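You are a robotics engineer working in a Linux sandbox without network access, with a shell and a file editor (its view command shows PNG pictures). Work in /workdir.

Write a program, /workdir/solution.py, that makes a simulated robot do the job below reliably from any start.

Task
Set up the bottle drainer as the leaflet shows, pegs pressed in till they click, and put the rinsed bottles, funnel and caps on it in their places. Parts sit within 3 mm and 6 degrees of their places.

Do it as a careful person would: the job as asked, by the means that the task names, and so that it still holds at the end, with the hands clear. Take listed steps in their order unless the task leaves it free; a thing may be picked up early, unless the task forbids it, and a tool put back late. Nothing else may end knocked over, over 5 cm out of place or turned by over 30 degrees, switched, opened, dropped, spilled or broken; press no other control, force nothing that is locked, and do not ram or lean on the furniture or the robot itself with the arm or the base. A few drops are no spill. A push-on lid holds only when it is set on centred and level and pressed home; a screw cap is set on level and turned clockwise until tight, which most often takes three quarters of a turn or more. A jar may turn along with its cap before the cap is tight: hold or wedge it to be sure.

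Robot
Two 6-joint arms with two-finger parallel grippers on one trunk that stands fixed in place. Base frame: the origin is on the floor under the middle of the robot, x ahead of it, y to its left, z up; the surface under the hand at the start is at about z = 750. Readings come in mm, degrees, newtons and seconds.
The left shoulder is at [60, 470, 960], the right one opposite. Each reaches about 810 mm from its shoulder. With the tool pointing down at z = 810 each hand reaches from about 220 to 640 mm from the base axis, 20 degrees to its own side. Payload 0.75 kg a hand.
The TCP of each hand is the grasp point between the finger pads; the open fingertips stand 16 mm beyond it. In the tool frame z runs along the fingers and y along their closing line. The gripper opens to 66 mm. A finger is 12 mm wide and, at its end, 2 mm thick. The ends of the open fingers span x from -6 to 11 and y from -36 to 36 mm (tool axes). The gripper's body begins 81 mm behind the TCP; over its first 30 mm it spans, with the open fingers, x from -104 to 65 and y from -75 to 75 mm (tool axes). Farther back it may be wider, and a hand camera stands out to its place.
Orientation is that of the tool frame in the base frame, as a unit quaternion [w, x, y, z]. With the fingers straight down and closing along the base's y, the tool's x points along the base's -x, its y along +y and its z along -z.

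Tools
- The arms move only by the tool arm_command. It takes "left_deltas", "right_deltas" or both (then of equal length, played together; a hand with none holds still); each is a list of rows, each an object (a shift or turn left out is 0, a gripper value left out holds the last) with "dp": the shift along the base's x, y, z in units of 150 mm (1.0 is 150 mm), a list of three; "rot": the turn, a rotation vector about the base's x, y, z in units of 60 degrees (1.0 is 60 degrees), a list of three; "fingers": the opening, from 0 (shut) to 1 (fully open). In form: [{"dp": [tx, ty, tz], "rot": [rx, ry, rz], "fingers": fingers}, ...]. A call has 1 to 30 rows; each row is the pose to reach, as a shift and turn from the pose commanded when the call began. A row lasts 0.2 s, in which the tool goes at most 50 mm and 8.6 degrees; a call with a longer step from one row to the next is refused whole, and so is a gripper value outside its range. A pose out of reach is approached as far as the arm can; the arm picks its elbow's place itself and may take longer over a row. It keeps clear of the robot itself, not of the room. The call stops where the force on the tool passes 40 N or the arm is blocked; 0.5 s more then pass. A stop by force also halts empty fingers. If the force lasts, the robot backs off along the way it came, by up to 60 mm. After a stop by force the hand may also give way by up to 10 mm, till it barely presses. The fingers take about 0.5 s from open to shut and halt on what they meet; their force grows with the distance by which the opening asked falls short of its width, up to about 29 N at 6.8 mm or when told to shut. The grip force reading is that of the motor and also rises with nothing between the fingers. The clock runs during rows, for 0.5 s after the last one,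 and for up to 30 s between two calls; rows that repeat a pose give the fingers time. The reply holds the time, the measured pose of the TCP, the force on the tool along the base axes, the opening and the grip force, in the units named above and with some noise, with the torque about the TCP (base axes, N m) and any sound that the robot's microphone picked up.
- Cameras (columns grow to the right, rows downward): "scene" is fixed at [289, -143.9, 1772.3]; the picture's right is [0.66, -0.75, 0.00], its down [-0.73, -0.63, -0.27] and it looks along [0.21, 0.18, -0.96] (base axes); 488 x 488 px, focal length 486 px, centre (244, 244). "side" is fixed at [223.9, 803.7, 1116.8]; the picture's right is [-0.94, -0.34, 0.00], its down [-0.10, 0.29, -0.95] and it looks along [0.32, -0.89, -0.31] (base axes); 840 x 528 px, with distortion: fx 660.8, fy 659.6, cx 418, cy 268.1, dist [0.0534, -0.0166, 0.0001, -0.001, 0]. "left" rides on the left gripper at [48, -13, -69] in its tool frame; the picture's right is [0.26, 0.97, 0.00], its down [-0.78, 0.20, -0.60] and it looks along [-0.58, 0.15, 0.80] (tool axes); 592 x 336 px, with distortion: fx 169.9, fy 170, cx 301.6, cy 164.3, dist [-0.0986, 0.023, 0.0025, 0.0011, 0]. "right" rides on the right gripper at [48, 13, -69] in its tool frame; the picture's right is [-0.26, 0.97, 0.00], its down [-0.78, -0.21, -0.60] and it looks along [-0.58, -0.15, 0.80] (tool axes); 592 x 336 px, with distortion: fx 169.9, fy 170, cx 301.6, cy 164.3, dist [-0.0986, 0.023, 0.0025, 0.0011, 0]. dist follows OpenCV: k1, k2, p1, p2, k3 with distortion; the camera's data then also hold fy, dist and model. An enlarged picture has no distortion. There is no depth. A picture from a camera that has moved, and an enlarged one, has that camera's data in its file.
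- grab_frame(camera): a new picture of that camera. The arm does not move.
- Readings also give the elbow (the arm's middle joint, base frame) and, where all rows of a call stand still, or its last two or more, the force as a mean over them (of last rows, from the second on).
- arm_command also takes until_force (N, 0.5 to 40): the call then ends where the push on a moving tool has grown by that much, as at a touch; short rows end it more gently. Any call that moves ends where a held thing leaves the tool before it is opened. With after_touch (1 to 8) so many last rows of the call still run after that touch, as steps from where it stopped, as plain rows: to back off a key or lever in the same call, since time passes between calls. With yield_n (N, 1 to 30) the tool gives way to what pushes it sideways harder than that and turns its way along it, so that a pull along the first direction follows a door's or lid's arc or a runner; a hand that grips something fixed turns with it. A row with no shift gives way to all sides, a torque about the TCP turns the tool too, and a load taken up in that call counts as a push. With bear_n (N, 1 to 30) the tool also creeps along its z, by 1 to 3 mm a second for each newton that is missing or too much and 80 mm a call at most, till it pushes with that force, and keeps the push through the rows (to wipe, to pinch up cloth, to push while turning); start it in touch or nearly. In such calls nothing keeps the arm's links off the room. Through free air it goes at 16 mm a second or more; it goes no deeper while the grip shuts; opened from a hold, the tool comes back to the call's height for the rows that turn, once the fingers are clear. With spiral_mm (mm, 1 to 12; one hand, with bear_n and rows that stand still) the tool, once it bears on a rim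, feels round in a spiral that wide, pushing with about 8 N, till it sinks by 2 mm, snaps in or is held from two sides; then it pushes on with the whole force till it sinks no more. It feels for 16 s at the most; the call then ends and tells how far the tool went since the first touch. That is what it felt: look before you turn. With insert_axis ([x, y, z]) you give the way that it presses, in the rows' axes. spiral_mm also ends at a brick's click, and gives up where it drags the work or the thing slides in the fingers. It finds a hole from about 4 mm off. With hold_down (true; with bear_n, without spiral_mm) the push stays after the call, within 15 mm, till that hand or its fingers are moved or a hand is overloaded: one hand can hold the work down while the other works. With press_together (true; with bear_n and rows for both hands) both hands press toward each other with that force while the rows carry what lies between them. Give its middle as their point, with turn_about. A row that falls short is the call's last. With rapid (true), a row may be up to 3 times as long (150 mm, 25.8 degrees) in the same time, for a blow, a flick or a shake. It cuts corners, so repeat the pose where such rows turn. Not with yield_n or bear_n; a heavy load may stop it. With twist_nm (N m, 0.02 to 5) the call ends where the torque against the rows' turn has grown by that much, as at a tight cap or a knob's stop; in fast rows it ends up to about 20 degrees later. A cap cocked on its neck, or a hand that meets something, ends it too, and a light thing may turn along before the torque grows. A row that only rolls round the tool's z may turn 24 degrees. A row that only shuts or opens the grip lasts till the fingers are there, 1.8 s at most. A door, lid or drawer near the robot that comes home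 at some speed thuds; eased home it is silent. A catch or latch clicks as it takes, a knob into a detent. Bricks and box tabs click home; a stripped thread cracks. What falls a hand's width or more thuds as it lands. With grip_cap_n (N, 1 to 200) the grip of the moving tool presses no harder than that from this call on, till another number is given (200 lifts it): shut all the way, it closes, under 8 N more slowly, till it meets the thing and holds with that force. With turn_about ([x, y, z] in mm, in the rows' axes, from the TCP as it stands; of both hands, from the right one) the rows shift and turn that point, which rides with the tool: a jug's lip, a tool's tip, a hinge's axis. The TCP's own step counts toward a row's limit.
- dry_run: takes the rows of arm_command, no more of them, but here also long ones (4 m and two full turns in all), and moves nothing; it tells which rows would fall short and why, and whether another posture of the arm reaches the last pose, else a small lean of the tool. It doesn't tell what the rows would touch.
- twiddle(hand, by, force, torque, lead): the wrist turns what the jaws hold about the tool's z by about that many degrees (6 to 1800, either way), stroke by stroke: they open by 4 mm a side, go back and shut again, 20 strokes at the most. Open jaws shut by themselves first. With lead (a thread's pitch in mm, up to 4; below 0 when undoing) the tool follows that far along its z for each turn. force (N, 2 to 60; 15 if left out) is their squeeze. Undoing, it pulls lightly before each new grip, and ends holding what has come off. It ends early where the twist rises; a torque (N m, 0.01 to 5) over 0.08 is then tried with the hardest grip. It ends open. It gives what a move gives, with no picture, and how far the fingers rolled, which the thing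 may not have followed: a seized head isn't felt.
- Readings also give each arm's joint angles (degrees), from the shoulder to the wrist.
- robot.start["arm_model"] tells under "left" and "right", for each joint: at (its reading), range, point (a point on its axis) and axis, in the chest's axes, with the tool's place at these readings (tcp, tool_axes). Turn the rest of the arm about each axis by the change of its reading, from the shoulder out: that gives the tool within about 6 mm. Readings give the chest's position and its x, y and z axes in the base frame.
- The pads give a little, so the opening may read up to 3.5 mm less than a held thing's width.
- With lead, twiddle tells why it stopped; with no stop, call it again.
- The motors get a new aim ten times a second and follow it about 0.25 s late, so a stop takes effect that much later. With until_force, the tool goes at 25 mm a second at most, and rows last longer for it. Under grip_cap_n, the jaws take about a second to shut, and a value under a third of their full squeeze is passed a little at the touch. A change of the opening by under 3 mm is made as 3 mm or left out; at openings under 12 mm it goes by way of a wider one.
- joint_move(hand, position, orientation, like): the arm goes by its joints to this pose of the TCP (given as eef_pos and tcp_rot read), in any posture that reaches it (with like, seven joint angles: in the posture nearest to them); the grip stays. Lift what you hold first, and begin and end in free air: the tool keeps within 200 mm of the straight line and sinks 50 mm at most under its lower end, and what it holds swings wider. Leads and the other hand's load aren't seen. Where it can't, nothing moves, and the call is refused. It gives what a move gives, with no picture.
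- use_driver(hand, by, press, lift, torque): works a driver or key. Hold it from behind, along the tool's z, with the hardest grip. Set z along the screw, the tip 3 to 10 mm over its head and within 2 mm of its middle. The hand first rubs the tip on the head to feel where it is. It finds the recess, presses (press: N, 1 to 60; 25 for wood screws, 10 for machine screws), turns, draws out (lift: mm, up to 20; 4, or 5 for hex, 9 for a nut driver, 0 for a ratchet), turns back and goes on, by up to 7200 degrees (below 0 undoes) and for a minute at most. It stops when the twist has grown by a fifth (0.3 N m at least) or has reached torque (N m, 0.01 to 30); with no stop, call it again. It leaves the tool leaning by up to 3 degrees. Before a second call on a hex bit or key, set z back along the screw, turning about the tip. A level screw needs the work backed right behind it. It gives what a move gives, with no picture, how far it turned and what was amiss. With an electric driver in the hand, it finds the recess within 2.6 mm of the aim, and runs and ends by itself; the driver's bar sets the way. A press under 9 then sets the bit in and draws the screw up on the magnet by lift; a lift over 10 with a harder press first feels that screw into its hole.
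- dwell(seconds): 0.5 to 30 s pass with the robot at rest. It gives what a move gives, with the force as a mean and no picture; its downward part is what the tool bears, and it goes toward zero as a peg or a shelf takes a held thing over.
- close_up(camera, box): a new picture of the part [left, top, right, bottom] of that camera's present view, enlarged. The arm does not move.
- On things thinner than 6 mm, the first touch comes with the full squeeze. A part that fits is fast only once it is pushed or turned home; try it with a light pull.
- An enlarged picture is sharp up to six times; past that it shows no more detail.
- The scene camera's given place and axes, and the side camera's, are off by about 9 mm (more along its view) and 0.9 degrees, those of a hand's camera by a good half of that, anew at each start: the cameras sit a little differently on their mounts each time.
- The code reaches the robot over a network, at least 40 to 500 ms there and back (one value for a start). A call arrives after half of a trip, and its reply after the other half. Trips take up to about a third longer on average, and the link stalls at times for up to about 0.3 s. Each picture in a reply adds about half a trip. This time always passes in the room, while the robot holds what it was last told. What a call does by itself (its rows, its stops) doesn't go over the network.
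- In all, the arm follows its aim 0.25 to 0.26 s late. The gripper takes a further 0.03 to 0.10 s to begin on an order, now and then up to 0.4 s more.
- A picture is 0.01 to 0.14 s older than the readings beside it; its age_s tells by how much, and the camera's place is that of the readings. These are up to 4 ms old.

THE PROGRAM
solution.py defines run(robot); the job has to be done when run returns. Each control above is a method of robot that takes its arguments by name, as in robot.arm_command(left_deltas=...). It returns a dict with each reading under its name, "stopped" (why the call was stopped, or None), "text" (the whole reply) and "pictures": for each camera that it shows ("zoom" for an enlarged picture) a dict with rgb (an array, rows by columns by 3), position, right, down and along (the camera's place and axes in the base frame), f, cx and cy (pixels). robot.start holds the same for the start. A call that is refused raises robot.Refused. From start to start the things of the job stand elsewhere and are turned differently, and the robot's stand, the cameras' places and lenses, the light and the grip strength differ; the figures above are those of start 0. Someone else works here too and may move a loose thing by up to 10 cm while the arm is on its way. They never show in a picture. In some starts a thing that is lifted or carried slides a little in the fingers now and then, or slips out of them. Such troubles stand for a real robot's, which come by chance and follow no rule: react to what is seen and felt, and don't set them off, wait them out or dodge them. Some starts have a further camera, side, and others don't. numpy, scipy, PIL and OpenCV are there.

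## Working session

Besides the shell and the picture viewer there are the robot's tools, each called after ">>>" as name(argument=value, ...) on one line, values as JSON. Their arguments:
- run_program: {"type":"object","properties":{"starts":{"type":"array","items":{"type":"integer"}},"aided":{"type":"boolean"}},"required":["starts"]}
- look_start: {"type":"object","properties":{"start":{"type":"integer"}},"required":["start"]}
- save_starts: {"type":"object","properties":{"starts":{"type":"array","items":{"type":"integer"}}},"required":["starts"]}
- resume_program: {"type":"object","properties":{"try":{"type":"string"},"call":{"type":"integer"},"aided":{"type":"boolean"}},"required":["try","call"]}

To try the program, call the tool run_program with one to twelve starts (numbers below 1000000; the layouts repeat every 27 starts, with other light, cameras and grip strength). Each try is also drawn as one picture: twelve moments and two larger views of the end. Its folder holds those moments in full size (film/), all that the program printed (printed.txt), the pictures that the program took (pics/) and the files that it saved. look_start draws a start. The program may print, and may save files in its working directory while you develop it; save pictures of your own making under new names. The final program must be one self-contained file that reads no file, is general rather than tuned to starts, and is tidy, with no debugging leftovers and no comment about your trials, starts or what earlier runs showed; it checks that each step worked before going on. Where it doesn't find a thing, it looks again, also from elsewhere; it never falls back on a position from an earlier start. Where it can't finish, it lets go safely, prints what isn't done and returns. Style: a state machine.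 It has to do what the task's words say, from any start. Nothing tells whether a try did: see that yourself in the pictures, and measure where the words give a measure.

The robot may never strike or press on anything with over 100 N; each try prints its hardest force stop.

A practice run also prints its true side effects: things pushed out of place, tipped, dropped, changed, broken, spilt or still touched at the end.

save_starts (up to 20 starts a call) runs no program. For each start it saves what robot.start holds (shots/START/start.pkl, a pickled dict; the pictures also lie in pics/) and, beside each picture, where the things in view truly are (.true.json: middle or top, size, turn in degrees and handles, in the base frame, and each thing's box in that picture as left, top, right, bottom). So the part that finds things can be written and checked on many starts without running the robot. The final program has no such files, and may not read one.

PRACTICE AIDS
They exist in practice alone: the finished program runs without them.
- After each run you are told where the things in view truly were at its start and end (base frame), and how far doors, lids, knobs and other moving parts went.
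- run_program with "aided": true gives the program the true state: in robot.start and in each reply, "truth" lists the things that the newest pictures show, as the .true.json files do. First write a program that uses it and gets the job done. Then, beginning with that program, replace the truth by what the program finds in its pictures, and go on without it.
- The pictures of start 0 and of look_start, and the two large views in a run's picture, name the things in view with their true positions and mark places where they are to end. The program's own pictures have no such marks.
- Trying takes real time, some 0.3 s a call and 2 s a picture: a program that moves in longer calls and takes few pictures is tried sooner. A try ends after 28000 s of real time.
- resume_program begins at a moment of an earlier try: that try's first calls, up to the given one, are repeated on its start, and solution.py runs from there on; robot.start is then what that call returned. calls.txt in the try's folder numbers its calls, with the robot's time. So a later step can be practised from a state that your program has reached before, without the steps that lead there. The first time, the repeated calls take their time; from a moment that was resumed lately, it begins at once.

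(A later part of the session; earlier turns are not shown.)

```bash
cd /workdir; cat src/f_eyes.py; cat dev/hooks.py; cat dev/all.py
```

```text
# ---------------------------------------------------------------- looking

RESTING = [8, 8, .8, .4, .4, 5]         # how far a guess may be off: along and about x, y and z
LEANING = [8, 8, 5, 6, 6, 6]
UNMOVED = [2, 2, 2, 3, 3, 3]
STEADY = [1, .7, 1, .7, 1, 1]
IN_HAND = [4, 1, 4, 1.5, 5, 3]
SLIPPED = [8, 1, 8, 3, 8, 5]
SEATED = [3, 3, 2, 3, 3, 5]
LEANING_ONLY = [.2, .2, .2, 2, 2, .1]
SUNK = {'peg': 1.3, 'rail': 0}          # up to what height over its floor a thing's contour does not show
SURE = .65                              # the support of a fit that has found its thing
ARMS_APART = 2, .6                      # by how much the two arms may disagree, in mm and degrees
FLAT = [3, 3, .5, .03, .03, 1]          # the deck in the scene camera, in the idle hand's and in the working hand's
ASKEW = [3, 3, 1.5, .3, .3, 1]
CLOSE_BY = [2, 2, 1.5, .25, .25, .3]
WORKPLACE = (480, -50), (190, 200)      # the middle and half size of where the drainer may stand
REGIONS = {'left': ((-260, 160), (90, 480)), 'middle': ((-260, 160), (-200, 200)), 'right': ((-270, 140), (-480, -90))}


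class Eyes:
    """Takes pictures and finds things in them."""

    def __init__(self, robot, arms, room):
        self.robot, self.arms, self.room = robot, {arm.name: arm for arm in arms}, room
        self.scene = camera_pose(robot.start['pictures']['scene'])
        self.white = {camera: np.array([212., 212., 192.]) for camera in ('scene', 'left', 'right')}

    def look(self, camera, points, whole=False):
        """A view of some points, enlarged as far as they allow; the arms are masked out."""
        pose = self.scene if camera == 'scene' else self.arms[camera].camera()
        first = self.robot.start['pictures'][camera]
        size, local = np.array(first['rgb'].shape[1::-1]), carry(inv(pose), points)
        local[:, Z] = np.maximum(local[:, Z], np.abs(local[:, :2]).max(1) / 2)
        pixels = cv2.projectPoints(local, np.zeros(3), np.zeros(3), lens(first), first.get('dist'))[0][:, 0]
        low, high = np.clip(pixels.min(0) - 8, 0, size), np.clip(pixels.max(0) + 8, 0, size)
        half = size * max(((high - low) / size).max(), 1 / 6) / 2
        if whole or half[X] > .42 * size[X]:
            picture = self.robot.grab_frame(camera=camera)['pictures'][camera]
        else:
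            middle = np.clip((low + high) / 2, half + .01, size - half - .01)
            picture = self.robot.close_up(camera=camera, box=[*middle - half, *middle + half])['pictures']['zoom']
        view = View(picture, pose, self.white[camera])
        view.camera = camera
        view.hide_balls(np.concatenate([arm.balls(load=False) + [0, 0, 0, 1.5 if arm.name == camera else 4]
                                        for arm in self.arms.values()]))
        return view

    def without_clutter(self, view, thing=None, point=None, deck=None):
        """The view with the other things masked out, or those that may cover a thing at a point or blend with it."""
        cover = np.zeros(view.clear.shape, np.uint8)
        for other in self.room.things:
            pose = self.room.pose(other, deck)
            if pose is not None and (thing is None or other not in (thing, thing.base)):
                middle = carry(pose, [other.shape.middle])[0]
                if (point is None or other.colour == thing.colour
                        or norm(middle - at(view.pose)) < norm(point - at(view.pose))):
                    cover |= view.silhouette(other.shape, pose)
        return view.masked(cover, 5)

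    def fit(self, views, thing, guess, spread, reach=6.0):
        """Fits a thing; where a hand holds it, spread is along that tool's axes."""
        middle, about, squeeze = carry(guess, [thing.shape.middle])[0], None, np.eye(4)
        for arm in self.arms.values():
            if arm.held is thing:
                about, squeeze = arm.tool(), arm.squeeze(thing.shape, guess)
        views = [self.without_clutter(view, thing, middle) for view in views]
        floor = self.room.floor(middle) + SUNK[thing.shape.kind] if thing.shape.kind in SUNK else 0
        return Fit(views, thing.shape, thing.colour, guess, spread, about, reach, squeeze, floor)

    def best_fit(self, views, thing, starts):
        """Fits a thing from one start after the other; near the first it is likelier to be, most so in a slot."""
        def merit(fit):
            off = thing.shape.apart(fit.pose, starts[0][0])
            return fit.support * ramp(fit.seen, 0, 40) - .15 * ramp(off, 1, 6) - bool(thing.slot) * ramp(off, 6, 16)
        return best_of((self.fit(views, thing, *start) for start in starts), merit, .85)

    def fit_loose(self, views, thing, guess, spread=RESTING):
        nearby = [(shift(offset) @ guess, spread, 3.5) for offset in grid([0, -6, 6], [0, -6, 6], [0])]
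        return self.best_fit(views, thing, [(guess, np.minimum(spread, UNMOVED), 3), (guess, spread, 6)] + nearby
                             + [(guess, LEANING, 9)])

    def fit_seated(self, views, thing):
        """Fits a thing on the drainer; a peg that is home can only lean."""
        pose = self.room.pose(thing)
        if thing.clicked:
            views = [self.without_clutter(view, thing, at(pose)) for view in views]
            return Fit(views, thing.shape, thing.colour, pose, LEANING_ONLY, pose, 4, floor=DECK + SUNK['peg'])
        return self.fit_loose(views, thing, pose, SEATED)

    def fit_held(self, views, arm, spread=IN_HAND):
        """Fits what a hand holds, also where it has swung or slid between the fingers."""
        swung = [(arm.tool() @ spin(Y, swing) @ arm.grip, SLIPPED, 13) for swing in (0, 10, -10, 22, -22, 36, -36)]
        return self.best_fit(views, arm.held, [(arm.load(), spread, 1 + spread[X]), (arm.load(), IN_HAND, 3)] + swung)

    def fit_deck(self, view, guess, spread, reach):
        return Fit([self.without_clutter(view, deck=guess)], DRAINER, 'white', guess, spread, guess, reach)

    def search_deck(self, view, known, middle, half, turns, spread):
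        """Finds the drainer in a view: where it was known to be, or else within a rectangle."""
        hits = spot(view, DRAINER, 'white', shift(0, 0, DECK) @ spin(Z, turns), middle, half)
        if not any(thing.seat is not None for thing in self.room.things):
            self.white[view.camera] = whiteness(view, hits[0][1])
            view.rgb = (view.raw / self.white[view.camera]).astype(np.float32)
        shakes = np.random.default_rng(0).normal(0, np.multiply(spread, [.25, .25, .7, 1, 1, .6]), (16, 6))
        guesses = [] if known is None else [known]
        guesses += [pose @ shake for shake in [np.eye(4), *twist(shakes)] for _, pose in hits[:3]]
        return best_of((self.fit_deck(view, pose, spread, 12) for pose in guesses), lambda fit: fit.support, .92)

    def find_drainer(self, camera):
        """Whether a camera finds the drainer; the scene camera's first sight of it also levels that camera."""
        room, first = self.room, self.room.deck is None
        middle, half = WORKPLACE if first else (room.centre - [45, 0], (75, 130))
        view = self.look(camera, grid([240, 740], [-340, 250], [TABLE]))
        tilted = first or camera != 'scene'
        free = np.array([1, 1, tilted, tilted, tilted, 1]) + .03
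        turns = np.arange(-24, 25, 4) + (0 if first else yaw(room.deck))
        fit = self.search_deck(view, room.deck, middle, half, turns, free * [15, 15, 12, 1, 1, 4])
        fit = self.fit_deck(self.look(camera, around(DRAINER, fit.pose, 15)), fit.pose, free * [5, 5, 9, 1, 1, 2], 4)
        if fit.support < .75 or fit.seen < 80:
            return False
        room.deck = level(fit.pose, DECK)
        if first:
            room.centre = at(room.deck)[:2]
            self.scene = room.deck @ inv(fit.pose) @ self.scene if camera == 'scene' else self.scene
        return True

    def bounds(self, name):
        return np.array(REGIONS[name], float) + self.room.centre[:, None]

    def region(self, name, camera='scene'):
        """A view of a part of the table, with its middle and half size."""
        limits = self.bounds(name)
        return self.look(camera, grid(*limits, [TABLE, TABLE + 60])), limits.mean(1), np.ptp(limits, axis=1) / 2 - 20

    def find_tray(self, region, shape, colour):
        view, middle, half = region
        hits = spot(view, shape, colour, shift(0, 0, TRAY_RIM) @ spin(Z, np.arange(-12, 13, 3)), middle, half)
        fits = [Fit([view], shape, colour, pose, [8, 8, 2, .4, .4, 6], reach=5) for _, pose in hits[:3]]
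        pose = max(fits, key=lambda fit: fit.support).pose
        self.room.add_tray(shape, pose)
        return pose

    def search(self, regions, thing, fallen, enough):
        """The pose of a thing in some regions, on a spot where nothing known lies; None if it is not there."""
        shape, fits = thing.shape, []
        for view, middle, half in regions:
            rests = shift(0, 0, TRAY) @ attitudes(shape, fallen)
            hits = spot(self.without_clutter(view), shape, thing.colour, rests, middle, half, 3)
            for score, pose in hits[:12 if fallen else 6]:
                centre = carry(pose, [shape.middle])
                seen = view.back(view.project(centre)[0], centre[0, Z] + self.room.floor(centre[0]) - TRAY)
                if score > .15:
                    fits.append(self.fit([view], thing, shift((seen - centre)[0]) @ pose, RESTING, reach=5))
        fits = [fit for fit in fits if fit.seen > 40 and fit.support > enough and self.room.admits(shape, fit.pose)]
        return max(fits, key=lambda fit: fit.support).pose if fits else None

    def find_trays(self, regions):
        """Puts the trays and the pegs' holder in the room; gives the poses of the parts tray and the holder."""
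        self.room.trays = []
        self.find_tray(regions['left'], BOTTLE_TRAY, 'black')
        tray = self.find_tray(regions['right'], PARTS_TRAY, 'blue')
        holder = level(tray, HOLDER_TOP) @ shift(69, 0, 0)
        holder = level(Fit([regions['right'][0]], HOLDER, 'black', holder, RESTING).pose, HOLDER_TOP)
        self.room.trays += [solid.placed(holder) for solid in HOLDER.solids]
        return tray, holder

    def find_parts(self):
        """Finds whatever is neither in its place nor in a hand: as it was laid out, or as it has fallen."""
        room, regions = self.room, {name: self.region(name) for name in REGIONS}
        tray, holder = self.find_trays(regions)
        held = [arm.held for arm in self.arms.values()]
        loose_things = [thing for thing in room.things if thing.seat is None and thing not in held]
        for thing in loose_things:
            thing.pose = None if thing.slot is None else holder @ shift(0, thing.slot, 0)
            if thing.tries and thing.pose is None:
                fit = self.fit_loose(regions['middle'][:1], thing, room.deck @ thing.place, SEATED)
                thing.seat = inv(room.deck) @ fit.pose if fit.support > .75 and fit.seen > 30 else None
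        for fallen, enough in ((False, .75), (True, .75), (True, .6)):
            for thing in loose_things:
                if room.pose(thing) is None and (fallen or thing.shape.kind != 'peg'):
                    names = regions if fallen else ['right' if thing.shape in (CAP, RAIL) else 'left']
                    thing.pose = self.search([regions[name] for name in names], thing, fallen, enough)
                    thing.fallen = fallen
        if not room.backdrop:
            room.add_backdrop(tray)

    def find_fallen(self, thing, spot, guess):
        """The pose of a thing near a spot, from three cameras, however it lies or leans; None if it is not there."""
        space = np.r_[spot[:2], TABLE] + grid(*[np.arange(-150, 151, 4)] * 2, np.arange(4, 140, 4))
        views = [self.look(camera, space[::997]) for camera in ('scene', 'left', 'right')]
        for view in views:
            view.doubt = ARMS_APART

        def guesses():
            yield guess
            for view in views:
                yield self.search([(view, spot[:2], (150, 150))], thing, True, .6)
            poses = hunt([self.without_clutter(view) for view in views], thing.shape, thing.colour, space)
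            yield from poses[self.room.admits(thing.shape, poses)][:10]

        def fits():
            for pose in (pose for pose in guesses() if pose is not None):
                for spread in (RESTING, LEANING, LEANING, LEANING):
                    fit = self.fit(views, thing, pose, spread, 5)
                    yield fit
                    if spread is LEANING:
                        pose = fit.pose
                        if fit.support < .45:
                            break

        def merit(fit):
            return fit.support * ramp(fit.seen, 0, 80) * self.room.admits(thing.shape, fit.pose)
        best = best_of(fits(), merit, .88)
        return best.pose if best and merit(best) > .72 else None

    def compare(self, arm, thing, pose):
        """Three cameras' views of a thing near the deck, shifted so that they agree on where the deck is."""
        room, found = self.room, False
        points = np.r_[around(DRAINER, room.deck, 0), around(thing.shape, pose, 5)]
        height = carry(pose, [thing.shape.middle])[0, Z] - DECK
        views = [self.look(camera, points, camera == arm.name) for camera in ('scene', arm.partner.name, arm.name)]
        for view, spread, least in zip(views, (FLAT, ASKEW, CLOSE_BY), (60, 60, 80)):
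            fit = self.fit_deck(view.masked(view.silhouette(thing.shape, pose), 15), room.deck, spread, 2 * spread[X])
            own = view.camera == arm.name
            if fit.seen > least and fit.support > .75:
                if not found and (view.camera == 'scene' or norm(at(fit.pose) - at(room.deck)) > 3):
                    room.deck = level(fit.pose, DECK)
                view.pose, found = room.deck @ inv(fit.pose) @ view.pose, True
                view.doubt = (.5, .15) if own else (.5 + .007 * height, .5)
            else:
                view.doubt = (.8, .25) if own else ARMS_APART
        if not found:
            raise Trouble('the drainer is not where it was')
        return views
# ---- development hooks
import pickle,time,traceback,os
np.set_printoptions(precision=2,suppress=True,linewidth=200)
class G: fits=[]; views=[]; calls=[]; job=None; t=0; n=0; truth={}; resume=None; lines=[]; summary=[]; most=30; loud=False
G.drop=0; G.plan=None; G.state=None
def inject(name,kw):
    j=G.job
    if not G.drop or name!='arm_command' or not j or not j.arm or not j.arm.held or G.state not in('align','hand_over','relay'): return False
    if G.plan is None:
        rng=np.random.default_rng(int(abs(j.left.robot.start['left_eef_pos'][0])*10)+G.seed)
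        G.plan={t.name:int(rng.integers(0,24)) for t in j.room.things if rng.random()<G.drop*G.kinds.get(t.shape.kind,1)}
    rows=kw.get(j.arm.name+'_deltas'); t=j.arm.held.name
    if rows is None or t not in G.plan or 'fingers' in rows[0]: return False
    if G.plan[t]>=len(rows): G.plan[t]-=len(rows); return False
    k=G.plan.pop(t); del rows[k+2:]
    for r in rows[k:]: r['fingers']=min(1,(j.arm.held.shape.width+14)/66)
    G.summary.append(f'{G.n} DROP {t}'); return True
class Spy:
    def __init__(s,r): s.r=r; s.start=r.start; s.Refused=r.Refused
    def __getattr__(s,name):
        def call(**kw):
            G.n+=1; cut=inject(name,kw); r=getattr(s.r,name)(**kw); G.t=r.get('time',G.t)
            if cut: r=dict(r,stopped='INJECTED drop')
            if r.get('truth'): G.truth=r['truth']
            if name in('arm_command','joint_move'):
                extra=[l for l in r['text'].split('\n') if not l.startswith(('left','right','time','chest'))]
                if any(extra): say('  reply:',' | '.join(extra))
            else: G.pic=r.get('pictures')
            return r
        return call
def say(*a):
    G.lines.append('[%d %.0f] '%(G.n,G.t)+' '.join(map(str,a)))
    if G.loud or os.environ.get('LOUD'): print(G.lines[-1],flush=True)
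_look=Eyes.look
def look(s,camera,*a,**k):
    v=_look(s,camera,*a,**k); v.id=len(G.views)
    G.views.append(dict(n=G.n,camera=camera,jpg=cv2.imencode('.png',v.raw)[1],lens=v.lens,q={h:x.q.copy() for h,x in s.arms.items()},opening={h:x.opening for h,x in s.arms.items()},truth=G.truth,pose=v.pose.copy()))
    return v
Eyes.look=look
_fit=Fit.__init__
def fit(s,views,shape,colour,guess,spread,about=None,reach=6.,squeeze=np.eye(4),floor=0.):
    _fit(s,views,shape,colour,guess,spread,about,reach,squeeze,floor)
    name=[k for k,v in globals().items() if v is shape][0]
    G.fits.append(dict(n=G.n,views=[(v.id,v.pose.copy(),cv2.imencode('.png',np.minimum(v.clear,65535).clip(0).astype(np.uint16))[1],G.job.eyes.white[v.camera].copy()) for v in views],shape=name,colour=colour,guess=guess,spread=spread,about=about,reach=reach,floor=floor,doubts=[v.doubt for v in views],squeeze=squeeze,far=s.last,pose=s.pose,support=s.support,seen=s.seen))
    say('    fit#%d'%(len(G.fits)-1),name,colour,[v.camera for v in views],'sup %.2f/%d'%(s.support,s.seen),change(guess@shift(shape.middle),s.pose@shift(shape.middle)).round(1))
Fit.__init__=fit
_send=Arm.send
def send(s,path,opening=None,**k):
    a0=s.aim.copy(); _send(s,path,opening,**k)
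    G.calls.append(dict(n=G.n,t=G.t,h=s.name,path=np.array(path),a0=a0,aim=s.aim.copy(),q=s.q.copy(),way=s.way.copy(),trim=s.trim.copy(),opening=s.opening,held=s.held and s.held.name,F=s.reply[s.name+'_ft_force'],M=s.reply[s.name+'_wrist_torque'],who=traceback.extract_stack()[-2].name))
Arm.send=send
_settle=Arm.settle
def settle(s,tool,*a,**k):
    n=G.n; _settle(s,tool,*a,**k); say('    settle',s.name,G.n-n,'err',change(tool,s.tool()),'q',s.q.round(0))
Arm.settle=settle
def state_of(j):
    return dict(arms={a.name:{k:getattr(a,k) for k in('errors','mount','aim','way','trim','grip')}|{'held':a.held and a.held.name,'engaged':a.engaged is not None} for a in j.arms},
      deck=j.room.deck,centre=j.room.centre,solids={k:[(s.pose,s.half,s.radius) for s in getattr(j.room,k)] for k in('backdrop','trays')},
      things={t.name:(t.pose,t.seat,t.slot,t.done,t.tries,t.clicked) for t in j.room.things},flags={t.name:(t.relayed,t.fallen) for t in j.room.things},scene=j.eyes.scene,white=dict(j.eyes.white),thing=j.thing and j.thing.name,arm=j.arm and j.arm.name,
      extra={k:v for k,v in vars(j).items() if isinstance(v,(np.ndarray,float,int))})
def restore(j,st):
    for a in j.arms:
        d=dict(st['arms'][a.name]); h=d.pop('held'); vars(a).update(d); a.errors=np.r_[a.errors,np.zeros(17-len(a.errors))]; a.held=h and thing(h); a.engaged=thing(st['thing']).shape if a.engaged else None
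    j.room.deck=st['deck']; j.room.centre=st['centre']; j.eyes.scene=st['scene']; j.eyes.white=st['white']; vars(j).update(st['extra'])
    for k,v in st['solids'].items(): setattr(j.room,k,[Solid(*s) for s in v])
    for t in j.room.things: t.pose,t.seat,t.slot,t.done,t.tries,t.clicked=st["things"][t.name]
    for t in j.room.things: t.relayed,t.fallen=st.get('flags',{}).get(t.name,(False,False))
    j.thing=st['thing'] and thing(st['thing']); j.arm=st['arm'] and getattr(j,st['arm'])
STATES={}
def mark(name):
    STATES[G.n]=pickle.loads(pickle.dumps(dict(state_of(G.job),state=name)))
def dump(): pickle.dump(dict(views=G.views,fits=G.fits,calls=G.calls,states=STATES),open('log.pkl','wb'))
def thing(name): return [t for t in G.job.room.things if t.name==name][0]
def desc(g):
    z=g[:3,Z]; p=at(g@shift(1.5,0,6)); return 'h%.0f tilt%.0f head%.0f roll%d'%(p[Z],np.degrees(np.arccos(-z[Z])),np.degrees(np.arctan2(z[Y],z[X])),0 if g[Z,X]<=0 else 180)
def machine(j,stop=None):
    state=getattr(j,G.resume[1]['state']) if G.resume else j.start
    while state:
        name=G.state=state.__name__; mark(name)
        if stop and stop(j,name): break
        if name!='choose': say('==',name,j.thing and j.thing.name,j.arm and j.arm.held and j.arm.name+' '+desc(inv(j.arm.grip)) or '','cpu %.0f'%time.process_time())
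        try: state=state()
        except (Trouble,j.left.robot.Refused) as trouble:
            say('TROUBLE',name,j.thing and j.thing.name,trouble); G.summary.append(f'{G.n} {name} {j.thing and j.thing.name}: {trouble}')
            state=j.recover if j.troubles<G.most else None
        if name=='check' and j.thing.seat is not None:
            say('  seat',untwist(inv(j.thing.place)@j.thing.seat),'miss',np.array(j.thing.miss()))
            if not j.thing.done or state==j.straighten: G.summary.append(f'{G.n} redo {j.thing.name} {np.array(j.thing.miss())}')
        if name=='survey': say('  found',' '.join(t.name+str(carry(t.pose,[t.shape.middle])[0].round().astype(int)) if t.pose is not None else t.name+'?' for t in j.room.things if t.seat is None and t.slot is None))
        if name=='calibrate': say('  errors',j.right.errors,j.left.errors,'deck',at(j.room.deck),yaw(j.room.deck))
def dev(body):
    def run(robot):
        spy=Spy(robot)
        if G.resume:
            G.n=G.resume[0]; spy.start=dict(spy.dwell(seconds=.5)); spy.start['pictures']={c:spy.grab_frame(camera=c)['pictures'][c] for c in('scene','left','right')}
        G.job=Job(spy)
        if G.resume: restore(G.job,G.resume[1])
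        try: body(G.job)
        except Exception: traceback.print_exc(file=__import__('sys').stdout); G.summary.append(traceback.format_exc()[-400:])
        finally:
            dump(); open('trace.txt','w').write('\n'.join(G.lines)+'\n')
            print('SUMMARY done %d/18;'%sum(t.done for t in G.job.room.things),' | '.join(G.summary)[:1500])
    return run
_measure=Job.measure
def measure(j,*x):
    r=_measure(j,*x); a=j.arm; say('  measure slide %.1f'%r,'offset',j.offset().round(1),'top',j.offset([0,0,j.thing.shape.top])[:2].round(1),'turn',change(j.tool_for(np.eye(4)),a.tool())[3:].round(1)); return r
Job.measure=measure
_steer=Arm.steer
def steer(s,tool,*a,**k): _steer(s,tool,*a,**k); say('    steer',s.name,'err',change(tool,s.tool()))
Arm.steer=steer
_push=Arm.push
def push(s,aims,point,forces): _push(s,aims,point,forces); say('    push',forces[-1],'offset',G.job.offset(),'F',s.reply[s.name+'_ft_force'])
Arm.push=push
_close=Arm.close
def close(s,*a,**k):
    r=_close(s,*a,**k); say('    gripped',s.name,s.opening,'N',s.reply[s.name+'_finger_force']); return r
Arm.close=close
_creep=Arm.creep
def creep(s,tool,point,*a,**k):
    n=G.n; e=lambda:change(tool@shift(point),s.tool()@shift(point)); e0=e(); _creep(s,tool,point,*a,**k); say('    creep',G.n-n,e0[:3].round(1),'->',e().round(1))
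Arm.creep=creep
_fetching=Room.fetching
def fetching(s,*a):
    m,p=_fetching(s,*a); say('    plan cost %.1f'%m.cost,m.arm.name,desc(m.grip),'passing' if p else ''); return m,p
Room.fetching=fetching
_seated=Eyes.fit_seated
def seated(s,views,t):
    f=_seated(s,views,t); say('    seated',t.name,'sup %.2f/%d'%(f.support,f.seen),untwist(inv(s.room.deck@t.place)@f.pose).round(1)); return f
Eyes.fit_seated=seated
run=dev(machine)
```

```bash
cd /workdir; cat src/d_arm.py; cat dev/exp7.py | cut -c1-260; cat dev/exp8.py | cut -c1-260
```

```text
# ---------------------------------------------------------------- the arms

LIMITS = np.array([[-160, 160], [-95, 65], [40, 160], [-166, 166], [14, 120], [-166, 166]], float)
STIFFNESS = np.array([1.2, 3.3, 4.5, .8, .8, .5])     # N m per degree
RUN_UP = np.array([1.2, 3.5, 1.5, 1.2, 1.2, 1.2])     # from how far a joint comes to rest repeatably
NIMBLE = np.array([1, .25, 1, .5, .5, .3])            # how well a joint takes small steps
ARM_FREEDOM = np.array([1, .7, .7, 3, 2, 3, 5, 5, 7, .6, .6, .6, 1.5, 1.5, 1.5, .4, .4])
OPEN = 66.0


def links(q):
    """Frames of the six joints and of the tool, from the shoulder."""
    q = np.moveaxis(np.asarray(q, float), -1, 0)
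    frames = [spin(Z, q[0])]
    for step in (spin(Y, q[1]), shift(59.55, 0, 300) @ spin(Y, q[2]), shift(0, 0, 300) @ spin(Z, q[3]),
                 spin(Y, q[4]), spin(Z, q[5]), shift(0, 0, 199.74)):
        frames.append(frames[-1] @ step)
    return frames


def angles(tool):
    """Joint angles for a tool pose from the shoulder: elbow up, wrist bent forward. NaN if out of reach."""
    wrist = at(tool) - 199.74 * tool[..., :3, Z]
    upper, offset = np.hypot(59.55, 300), np.arctan2(59.55, 300)
    cosine = (norm(wrist) ** 2 - upper ** 2 - 300 ** 2) / (600 * upper)
    bend = np.arccos(np.where(np.abs(cosine) < 1, cosine, np.nan))
    lean = np.arctan2(norm(wrist[..., :2]), wrist[..., Z]) - np.arctan2(300 * np.sin(bend), upper + 300 * cosine)
    q = np.degrees([np.arctan2(wrist[..., Y], wrist[..., X]), lean - offset, bend + offset])
    m = spin(Y, -q[1] - q[2]) @ spin(Z, -q[0]) @ tool
    hand = np.degrees([np.arctan2(m[..., Y, Z], m[..., X, Z]), np.arccos(np.clip(m[..., Z, Z], -1, 1)),
                       np.arctan2(m[..., Z, Y], -m[..., Z, X])])
    return np.moveaxis(np.concatenate([q, hand]), 0, -1)


def torques(q, point, force, joints=6):
    """Joint torques in N m from a force at a point, which is given from the shoulder."""
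    frames = links(q)
    return np.array([np.cross(point - at(frame), force) @ frame[:3, axis] / 1000 * (k < joints)
                     for k, (frame, axis) in enumerate(zip(frames, (Z, Y, Y, Z, Y, Z)))])


def give(q):
    """By how much the joints sag under the arm's weight, and by how much their friction lets them trail."""
    frames = links(q)
    loads = ((at(frames[2]), 6.5, 2), (at(frames[3]), 5.5, 3), (carry(frames[6], [[-5, 0, -90]])[0], 6.5, 6))
    torque = sum(torques(q, point, [0, 0, -weight], joints) for point, weight, joints in loads)
    return (torque * [0, .18, .075, .67, .25, 5] + [0, .11, .146, 0, -.07, 0],
            np.abs(torque) * [0, .075, 0, 0, 0, 0] + [.15, .58, .3, .1, .18, .1])


def hand_balls(side, opening):
    """The gripper as balls (x, y, z, radius) in the tool frame."""
    balls = []
    for z in (14.5, 12, 9, 5, 0, -6, -13, -22, -33, -45, -57):
        low, high, thick = (np.interp(-z, [-16, 0, 45, 60], values) for values in
                            ([-4, -8, -26, -23], [7, 11, 26, 23], [2, 8, 27, 22]))
        radius = thick / 2
        for x in np.linspace(low + radius, high - radius, int((high - low) / thick) + 1):
            balls += [(x, way * (opening / 2 + radius), z, radius) for way in (1, -1)]
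    balls += list(grid([-32, -10, 12], np.linspace(-63, 63, 8), [-81], [14]))
    balls += [(52, -13 * side, -78, 15), (32, -8 * side, -83, 9), (-100, 0, -112, 27), (-68, 0, -122, 18),
              (-45, 0, -120, 18), (-8, 0, -115, 33), (0, 0, -150, 30), (0, 0, -180, 36), (0, 0, -205, 36)]
    return np.array(balls, float)


def carry_balls(pose, balls):
    centres = carry(pose, balls[:, :3])
    return np.concatenate([centres, np.broadcast_to(balls[:, 3:], centres.shape[:-1] + (1,))], -1)


class Arm:
    """One arm. Joint angles are as they are read; poses are the true ones, after calibration."""

    def __init__(self, robot, name):
        self.robot, self.name, self.side = robot, name, 1 if name == 'left' else -1
        self.shoulder = shift(60, 470 * self.side, 960)
        self.errors = 0 * ARM_FREEDOM   # of the joints (6), the camera's mount (6) and the base (5)
        self.sounds, self.partner = '', None
        self.read(robot.start)
        self.mount = inv(self.shoulder @ links(self.q)[-1]) @ camera_pose(robot.start['pictures'][name])
        self.mount[:3, 3] = 47.7, -12.65 * self.side, -69.3
        self.aim, self.way, self.trim = self.q.copy(), np.zeros(6), np.zeros(6)
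        self.engaged = None             # the shape that the fingers are round
        self.held = self.grip = None    # the thing in the fingers and its pose in the tool frame

    def read(self, reply):
        self.reply = reply
        self.sounds += ' '.join(line for line in reply['text'].splitlines() if line.startswith('heard'))
        self.opening = reply[self.name + '_opening']
        q = np.array(reply[self.name + '_joint angles'])[[0, 1, 3, 4, 5, 6]]
        q[[0, 3, 5]] *= -self.side
        tool = shift(reply[self.name + '_eef_pos'])
        tool[:3, :3] = Rotation.from_quat(np.roll(reply[self.name + '_tcp_rot'], -1)).as_matrix()
        poses = self.shoulder @ links(q + np.r_[np.zeros((1, 6)), .01 * np.eye(6)])[-1]
        misses = change(poses, tool) / [.1, .1, .1, .06, .06, .06]
        slope = (misses[0] - misses[1:]) / .01
        self.q = q + np.linalg.solve(slope @ slope.T + np.eye(6) / .06 ** 2, slope @ misses[0])

    def base(self, errors):
        return self.shoulder @ twist([*errors[12:], 0])

    def frames(self, q, errors=None):
        errors = self.errors if errors is None else errors
        base = self.base(errors)
        return [base @ frame for frame in links(q + errors[:6])]

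    def tool(self, q=None):
        return self.frames(self.q if q is None else q)[-1]

    def load(self):
        """The pose of the held thing."""
        return self.tool() @ self.grip

    def camera(self, q=None, errors=None):
        errors = self.errors if errors is None else errors
        return self.frames(self.q if q is None else q, errors)[-1] @ self.mount @ twist(errors[6:12])

    def joints(self, tool):
        return angles(inv(self.base(self.errors)) @ tool) - self.errors[:6]

    def balls(self, q=None, opening=None, load=True):
        """The hand, what it holds and the forearm as balls in the world."""
        frames = self.frames(self.q if q is None else q)
        hand = hand_balls(self.side, self.opening if opening is None else opening)
        if load and self.held:
            hand = np.r_[hand, carry_balls(self.grip, self.held.shape.balls)]
        forearm = grid([0], [0], np.arange(-300, -20, 45), [34])
        return np.concatenate([carry_balls(frames[-1], hand), carry_balls(frames[3], forearm)], -2)

    def send(self, path, opening=None, **options):
        """Commands a list of joint angles, in as many rows as they need."""
        rows = [self.aim]
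        for q in path:
            for count in range(1, 200):
                part = np.linspace(rows[-1], q, count + 1)
                poses = links(part)[-1]
                steps = change(poses[:-1], poses[1:])
                if norm(steps[:, :3]).max() < 48 and norm(steps[:, 3:]).max() < 8.3:
                    break
            rows += list(part[1:])
        grip = {} if opening is None else {'fingers': float(np.clip(opening / OPEN, 0, 1))}
        while len(rows) > 1:
            poses = links(rows[:31])[-1]
            steps = change(poses[0], poses[1:])
            count = int(np.cumprod(norm(steps[:, 3:]) < 168).sum())
            deltas = [dict(grip, dp=list(step[:3] / 150), rot=list(step[3:] / 60)) for step in steps[:count]]
            reply = self.robot.arm_command(**{self.name + '_deltas': deltas}, **options)
            rows = rows[count:]
            self.aim = rows[0]
            for arm in (self, self.partner):
                arm.read(reply)
            if reply['stopped'] or np.abs(self.q - self.aim - give(self.q)[0]).max() > 8:
                raise Trouble(f'the {self.name} arm did not get there: {reply["stopped"] or "it fell short"}')

    def rest_at(self, q):
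        """Gives the arm an absolute aim, since a call that ends short leaves the last one unknown."""
        tool = self.shoulder @ links(q)[-1]
        like = np.insert(q * [-self.side, 1, 1, -self.side, 1, -self.side], 2, 0)
        turn = np.roll(Rotation.from_matrix(tool[:3, :3]).as_quat(), 1)
        self.aim, self.way, self.trim = q.copy(), np.zeros(6), np.zeros(6)
        try:
            self.read(self.robot.joint_move(hand=self.name, position=list(at(tool)), orientation=list(turn),
                                            like=list(like)))
        except self.robot.Refused:
            self.aim = self.q.copy()

    def command(self, q):
        sag, trail = give(q)
        return q - sag + trail * self.way - self.trim

    def commands(self, path):
        """What takes the joints along a path, making up for sag and friction."""
        commands, last = [], self.q + self.aim - self.command(self.q)
        for q in path:
            self.way = np.clip(self.way + (q - last) / .15, -1, 1)
            commands.append(self.command(q))
            last = q
        return np.array(commands)

    def follow(self, path, opening=None):
        self.send(self.commands(path), opening)

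    def line(self, start, goal, pace):
        """Joint angles along a straight line of the tool, pace mm apart."""
        path = self.joints(between(start, goal, int(norm(at(goal) - at(start)) / pace) + 1))
        if not np.isfinite(path).all() or np.abs(np.diff(np.r_[[self.q], path], axis=0)).max() > 45:
            raise Trouble(f'the {self.name} arm cannot go straight there')
        return path

    def glide(self, offset, pace=8.0):
        """Shifts the tool along a straight line."""
        self.follow(self.line(self.tool(), shift(offset) @ self.tool(), pace))

    def steer(self, tool, pace=6.0):
        """Goes straight on to a pose, and notes by how much the joints miss it."""
        path = self.line(self.tool(), tool, pace)
        self.follow(np.r_[path, path[-1:]])
        self.trim = self.trim + .5 * np.clip(self.q - path[-1], -1, 1)

    def settle(self, tool, onward, within=1.2, rounds=2, path=(), opening=None):
        """Brings the tool to rest at a pose, each joint arriving the way that it has to go on."""
        q, ahead = self.joints(tool), self.joints(shift(onward) @ tool)
        if not np.isfinite(q + ahead).all():
            raise Trouble(f'the {self.name} arm cannot reach there')
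        way = np.where(np.abs(ahead - q) > .1, np.sign(ahead - q), 1.0)
        back = -way * RUN_UP
        away = at(self.tool(q + back + 2 * give(q)[1] * way)) - at(tool)
        back += (q - ahead) * max(0, (away @ onward / norm(onward) + 3) / norm(onward))
        for _ in range(rounds):
            self.way = way
            aim = self.command(q)
            path = [waypoint - give(waypoint)[0] for waypoint in path]
            self.send(path + [aim + back * k / 6 for k in (6, 6, 5, 4, 3, 2, 1, 0, 0)], opening)
            self.trim = self.trim + .6 * np.clip(self.q - q, -1.5, 1.5)
            path = ()
            if norm(at(self.tool()) - at(tool)) < within:
                break

    def creep(self, tool, point, within=.6, rounds=6):
        """Nudges the joints till a point in the tool frame is straight over or under where a tool pose has it."""
        weight = np.array([1, 1, .15, .6, .6, .3]) ** 2
        for _ in range(rounds):
            poses = self.tool(self.q + np.r_[np.zeros((1, 6)), .01 * np.eye(6)])
            misses = change(poses @ shift(point), tool @ shift(point))
            if norm(misses[0, :2]) < within:
                break
            slope = (misses[0] - misses[1:]) / .01
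            step = np.linalg.solve(slope * weight @ slope.T + np.diag((1.2 / NIMBLE) ** 2), slope * weight @ misses[0])
            step[1] = max(step[1], 0)
            way = np.clip(self.way + step / .1, -1, 1)
            nudge, self.way = .8 * step + .7 * give(self.q)[1] * (way - self.way), way
            self.send([self.aim + nudge] * 2)
        self.trim = self.trim + self.command(self.q) - self.aim

    def push(self, aims, point, forces):
        """Commands joint angles together with the deflections that press down at a point."""
        per_newton = torques(self.q + self.errors[:6], point - at(self.shoulder), [0, 0, -1]) / STIFFNESS
        self.send(aims + np.outer(forces, per_newton))

    def ease(self):
        """Stops pressing."""
        self.way, self.trim = np.zeros(6), np.zeros(6)
        self.send(np.linspace(self.aim, self.command(self.q), 4)[1:])

    def open(self, opening, rows=1):
        self.send([self.aim] * rows, opening)

    def close(self, shape):
        """Closes the fingers, gently on a soft thing, and tells whether they hold it."""
        self.send([self.aim], 0, grip_cap_n=14 if shape.soft else 200)
        return self.holds(shape)

    def holds(self, shape):
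        least, most = (-9, .3) if shape.soft else (-3.5, 3)
        return least < self.opening - shape.width < most

    def squeeze(self, shape, pose):
        """How the fingers flatten a soft thing at a pose, in the thing's frame."""
        grip = inv(self.tool()) @ pose
        return inv(grip) @ np.diag([1, min(1, (self.opening + 1.2) / shape.width) if shape.soft else 1, 1, 1]) @ grip
KEYS=[[30.4, -70.8, 1760.2], [-35.9, -148.5, 1741.2], [446.4, -611.8, 2062.7], [28.3, -89.6, 1761.5], [347.9, -231.7, 1803.0], [-8.3, -109.5, 1750.3], [608.0, -294.7, 1739.0], [365.3, -562.2, 2088.8], [9.3, 234.9, 2053.4], [1.1, -204.9, 1754.7], [-5.9, -129.7,

VARIANTS=[(h,n,m,f) for f in (4,10) for h,n,m in((90,200,'plane'),(90,14,'plane'),(90,200,'in'),(60,200,'plane'),(0,200,'plane'),(60,200,'in'))]
def body(j):
    k=int(norm(np.array(KEYS)-j.right.robot.start['pictures']['scene']['position']).argmin()); heading,newton,how,force=VARIANTS[k]
    j.start(); j.survey(); j.calibrate(); R=j.room; a=j.right
    walls=[s for s in R.trays if s.half[:2].min()==2]
    gap,t,w=min(((float(s.distance(at(t.pose))),t,s) for t in R.things if t.shape is CAP and t.pose is not None for s in walls),key=lambda x:x[0])
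    j.thing=t; P=shift(at(t.pose))@spin(Z,yaw(w.pose)); t.pose=P
    h,d=(15.4,14) if heading==0 else (12,8)
    gs=np.array([shift(0,0,h)@aimed(heading*s,0,r)@shift(-1.5,0,-d) for s in(1,-1) for r in (0,180)])
    g=gs[np.argmin(strain(a.joints(P@gs))+np.abs(a.joints(P@gs)[:,5])/200)]
    a.robot; j.approach(a,P@g@shift(0,0,-STANDOFF),P@g,38)
    view=j.eyes.look('right',around(CAP,P,25)); P=shift(at(j.eyes.fit_loose([view],t,P).pose))@spin(Z,yaw(w.pose))
    out=[]
    def note(name):
        j.eyes.look('right',around(CAP,a.load() if a.held else P,45))
        c=min((x for x in G.truth if x['name']=='rinsed cap'),key=lambda x:norm(x['centre']-at(P))); r=[x for x in G.truth if x['name']=='cap rail']
        out.append('%s %s t%d o%.1f'%(name,(c['centre']-at(P)-[0,0,9]).round().astype(int),c['tilt'],a.opening)+(' rail z%d t%d'%(r[0]['centre'][2],r[0]['tilt']) if r else ''))
    def rock(pose,fulcrum,axis,angle):
        poses=pose@shift(fulcrum)@spin(axis,np.linspace(0,angle,2+int(abs(angle)/3))[1:])@shift(-np.array(fulcrum))
        aims=a.commands(a.joints(poses@inv(a.grip))); aims=np.r_[aims,aims[-1:]]
        a.push(aims,at(pose),[force]*len(aims)); return poses[-1]
    try:
        j.close_on(a,P,g); a.send([a.aim],0,grip_cap_n=newton); note('grip'); p=a.load()
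        if how=='plane':
            p=rock(p,[0,14.7,0],X,-32); note('rock1')
            p=rock(p,[0,-13,0],X,40); note('rock2')
            p=rock(p,[0,13,0],X,-8); note('level')
        else:
            p=rock(p,[14.7,0,0],Y,30); note('rock1')
            p=rock(p,[-7,0,0],Y,-30); note('level')
        a.ease(); a.steer(shift(0,0,32)@P@inv(a.grip)); note('lift'); j.eyes.look('scene',around(CAP,P,200))
        r=[x for x in G.truth if x['name']=='cap rail']; out.append(str([(x['centre'],x['tilt']) for x in r]))
    except Trouble as e: out.append(str(e)[:90])
    G.summary.append(f'{VARIANTS[k]} gap {gap:.1f} '+' | '.join(out))
run=dev(body)
KEYS=[[30.4, -70.8, 1760.2], [-35.9, -148.5, 1741.2], [446.4, -611.8, 2062.7], [28.3, -89.6, 1761.5], [347.9, -231.7, 1803.0], [-8.3, -109.5, 1750.3], [608.0, -294.7, 1739.0], [365.3, -562.2, 2088.8], [9.3, 234.9, 2053.4], [1.1, -204.9, 1754.7], [-5.9, -129.7,

VARIANTS=[(38,200,'plane',12),(38,200,'plane',20),(45,200,'plane',16),(38,200,'creep',14),(45,200,'wiggle',16),(38,200,'wiggle',16)]*2
def body(j):
    k=int(norm(np.array(KEYS)-j.right.robot.start['pictures']['scene']['position']).argmin()); heading,newton,how,force=VARIANTS[k]
    j.start(); j.survey(); j.calibrate(); R=j.room; a=j.right
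    walls=[s for s in R.trays if s.half[:2].min()==2]
    gap,t,w=min(((float(s.distance(at(t.pose))),t,s) for t in R.things if t.shape is CAP and t.pose is not None for s in walls),key=lambda x:x[0])
    j.thing=t; P=shift(at(t.pose))@spin(Z,yaw(w.pose)); t.pose=P
    h,d=(9.5,8)
    gs=np.array([shift(0,0,h)@aimed(heading*s,0,r)@shift(-1.5,0,-d) for s in(1,-1) for r in (0,180)])
    g=gs[np.argmin(strain(a.joints(P@gs))+np.abs(a.joints(P@gs)[:,5])/200)]
    a.robot; j.approach(a,P@g@shift(0,0,-STANDOFF),P@g,38)
    view=j.eyes.look('right',around(CAP,P,25)); P=shift(at(j.eyes.fit_loose([view],t,P).pose))@spin(Z,yaw(w.pose))
    out=[]
    def note(name):
        j.eyes.look('right',around(CAP,a.load() if a.held else P,45))
        c=min((x for x in G.truth if x['name']=='rinsed cap'),key=lambda x:norm(x['centre']-at(P))); r=[x for x in G.truth if x['name']=='cap rail']
        out.append('%s %s t%d o%.1f'%(name,(c['centre']-at(P)-[0,0,9]).round().astype(int),c['tilt'],a.opening)+(' rail z%d t%d'%(r[0]['centre'][2],r[0]['tilt']) if r else ''))
    def rock(pose,fulcrum,axis,angle):
        poses=pose@shift(fulcrum)@spin(axis,np.linspace(0,angle,2+int(abs(angle)/3))[1:])@shift(-np.array(fulcrum))
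        aims=a.commands(a.joints(poses@inv(a.grip))); aims=np.r_[aims,aims[-1:]]
        a.push(aims,at(pose),[force]*len(aims)); return poses[-1]
    try:
        j.close_on(a,P,g); a.send([a.aim],0,grip_cap_n=newton); note('grip'); p=a.load()
        if how=='plane':
            for n in range(3): p=rock(p,[0,-8,0],X,11); note('r%d'%n)
            p=rock(p,[0,0,0],X,-33); note('level')
        elif how=='creep':
            p=rock(p,[0,-8,0],X,14); note('r')
            for n in range(3): a.robot.dwell(seconds=25); note('wait')
            p=rock(p,[0,-8,0],X,-14); note('level')
        else:
            p=rock(p,[0,0,0],X,14); note('r')
            for n in range(6): p=rock(p,[0,0,0],X,-28); p=rock(p,[0,0,0],X,28)
            note('r'); p=rock(p,[0,0,0],X,-14); note('level')
        a.ease(); a.steer(shift(0,0,16)@P@inv(a.grip)); note('lift'); j.eyes.look('scene',around(CAP,P,200))
        r=[x for x in G.truth if x['name']=='cap rail']; out.append(str([(x['centre'],x['tilt']) for x in r]))
    except Trouble as e: out.append(str(e)[:90])
    G.summary.append(f'{VARIANTS[k]} gap {gap:.1f} '+' | '.join(out))
run=dev(body)
```

```bash
cd /workdir; grep -E "NOTE|reply" runs/033_start2097/trace.txt | cut -c1-200 | awk 'NR%2==0' | head -24; ls runs/033_start2097/pics | grep png | tail -32 | tr '\n' ' '; python - <<'E'
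import cv2,glob,numpy as np
fs=sorted(glob.glob('runs/033_start2097/pics/*zoom.png'))
fs=[f for f in fs if int(f.split('/')[-1][:3])>=40]
sel=[fs[int(k)] for k in np.linspace(0,len(fs)-1,12)]
ims=[cv2.putText(cv2.resize(cv2.imread(f),(400,227)),f.split('/')[-1][:3],(5,20),0,.6,(0,0,255),2) for f in sel]
cv2.imwrite('v/m.png',np.vstack([np.hstack(ims[k:k+4]) for k in (0,4,8)]))
E
```

```text
[54 136] NOTE 48 -10(0.90) z6 t13/1 [253.0, -409.0, 770.0] o 29.3 F [-8.2, 2.3, 8.7] M [-1.27, 0.06, 0.0] grip [  4.2  -3.8  14.2 -39.9 -24.6  -0.5]
[64 177] NOTE 89 -10(0.89) z3 t13 [252.0, -406.0, 767.0] o 28.1 F [-1.1, 1.5, 10.9] M [-0.85, -0.25, -0.06] grip [ -0.8  -0.3  11.7 -25.3  -8.9  -0.3]
[74 218] NOTE 130 -10(0.84) z4 t14 [252.0, -407.0, 768.0] o 28.3 F [-1.8, 2.1, 6.0] M [-0.76, -0.38, -0.18] grip [  1.4  -4.   15.1 -44.3 -19.7  -2.7]
[84 260] NOTE 172 -10(0.85) z4 t15 [252.0, -407.0, 768.0] o 28.3 F [-5.1, -0.5, 9.9] M [-0.74, -0.37, -0.1] grip [  1.4  -4.1  15.9 -44.5 -19.8  -2.7]
[94 301] NOTE 213 -10(0.84) z5 t16 [252.0, -407.0, 769.0] o 28.1 F [1.1, 2.1, 8.8] M [-0.86, -0.21, -0.19] grip [ -0.7  -0.3  14.3 -24.4  -9.6   0.3]
[104 342] NOTE 254 -10(0.85) z7 t19 [252.0, -408.0, 771.0] o 27.5 F [2.0, 1.8, 4.3] M [-0.65, 0.07, -0.01] grip [ -0.6  -0.3  15.6 -24.4  -8.5  -0.2]
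[114 384] NOTE 296 -10(1.00) z9 t27 [252.0, -410.0, 773.0] o 27.0 F [-0.8, -0.8, 1.9] M [-0.31, -0.13, -0.09] grip [  1.5  -5.3  20.4 -45.2 -18.6  -3.3]
[124 425] NOTE 337 -10(0.93) z9 t30 [252.0, -409.0, 773.0] o 27.2 F [-0.1, -2.1, 10.1] M [-0.48, -0.06, -0.08] grip [  0.7  -4.9  19.4 -43.8 -18.5  -3. ]
[134 467] NOTE 378 -10(0.85) z10 t32 [250.0, -408.0, 774.0] o 26.8 F [-1.1, -0.6, 5.1] M [-0.17, -0.12, -0.05] grip [  0.3  -3.9  19.3 -43.  -19.5  -2.7]
[144 508] NOTE 420 -10(0.66) z13 t36 [250.0, -408.0, 777.0] o 25.9 F [1.3, 0.7, 1.4] M [-0.09, -0.12, -0.1] grip [ -0.   -4.8  19.6 -43.6 -19.4  -2.5]
[154 550] NOTE 462 -10(0.63) z12 t36 [250.0, -408.0, 776.0] o 25.7 F [-0.2, -0.4, 8.3] M [-0.37, -0.18, -0.11] grip [ -1.3  -3.1  16.4 -30.1  -5.1  -1.7]
[164 591] NOTE 503 -10(0.76) z12 t32 [250.0, -407.0, 776.0] o 25.4 F [-1.0, -0.7, 9.9] M [-0.25, -0.24, -0.03] grip [ -0.5  -3.8  21.2 -43.7 -20.8  -2.9]
[174 632] NOTE 544 -10(0.57) z13 t33 [250.0, -409.0, 777.0] o 25.2 F [-4.8, -0.3, 10.2] M [-0.26, -0.21, -0.12] grip [  0.3  -3.5  26.  -46.2 -25.   -5.5]
[184 673] NOTE 585 -10(0.76) z13 t33 [250.0, -407.0, 777.0] o 25.4 F [0.7, 1.9, 7.8] M [-0.3, -0.15, 0.0] grip [ -2.9  -2.3  17.7 -31.2  -4.1   0.6]
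[194 715] NOTE 626 -10(0.71) z13 t34 [250.0, -407.0, 777.0] o 25.4 F [-0.7, 0.2, 8.7] M [-0.29, -0.17, -0.04] grip [ -3.2  -2.6  16.9 -31.2  -3.5   1.1]
[204 756] NOTE 668 -10(0.14) z13 t26 [261.0, -416.0, 777.0] o 23.2 F [1.2, 1.9, 5.9] M [-0.19, -0.37, 0.08] grip [  0.6  -4.5   2.3 -24.1   0.3  -0.1]
[213 794]   reply: stopped in row 10 (right hand): the held thing left the tool; the commanded pose is now the measured one
072_zoom.png 079_zoom.png 086_zoom.png 093_zoom.png 099_zoom.png 106_zoom.png 112_zoom.png 118_zoom.png 125_zoom.png 131_zoom.png 137_zoom.png 143_zoom.png 149_zoom.png 155_zoom.png 160_zoom.png 166_zoom.png 172_zoom.png 178_zoom.png 184_zoom.png 189_zoom.png 195_zoom.png 201_zoom.png 206_zoom.png 212_zoom.png 217_zoom.png 223_zoom.png 228_zoom.png 234_zoom.png 240_zoom.png 245_zoom.png 251_zoom.png 256_zoom.png 
```

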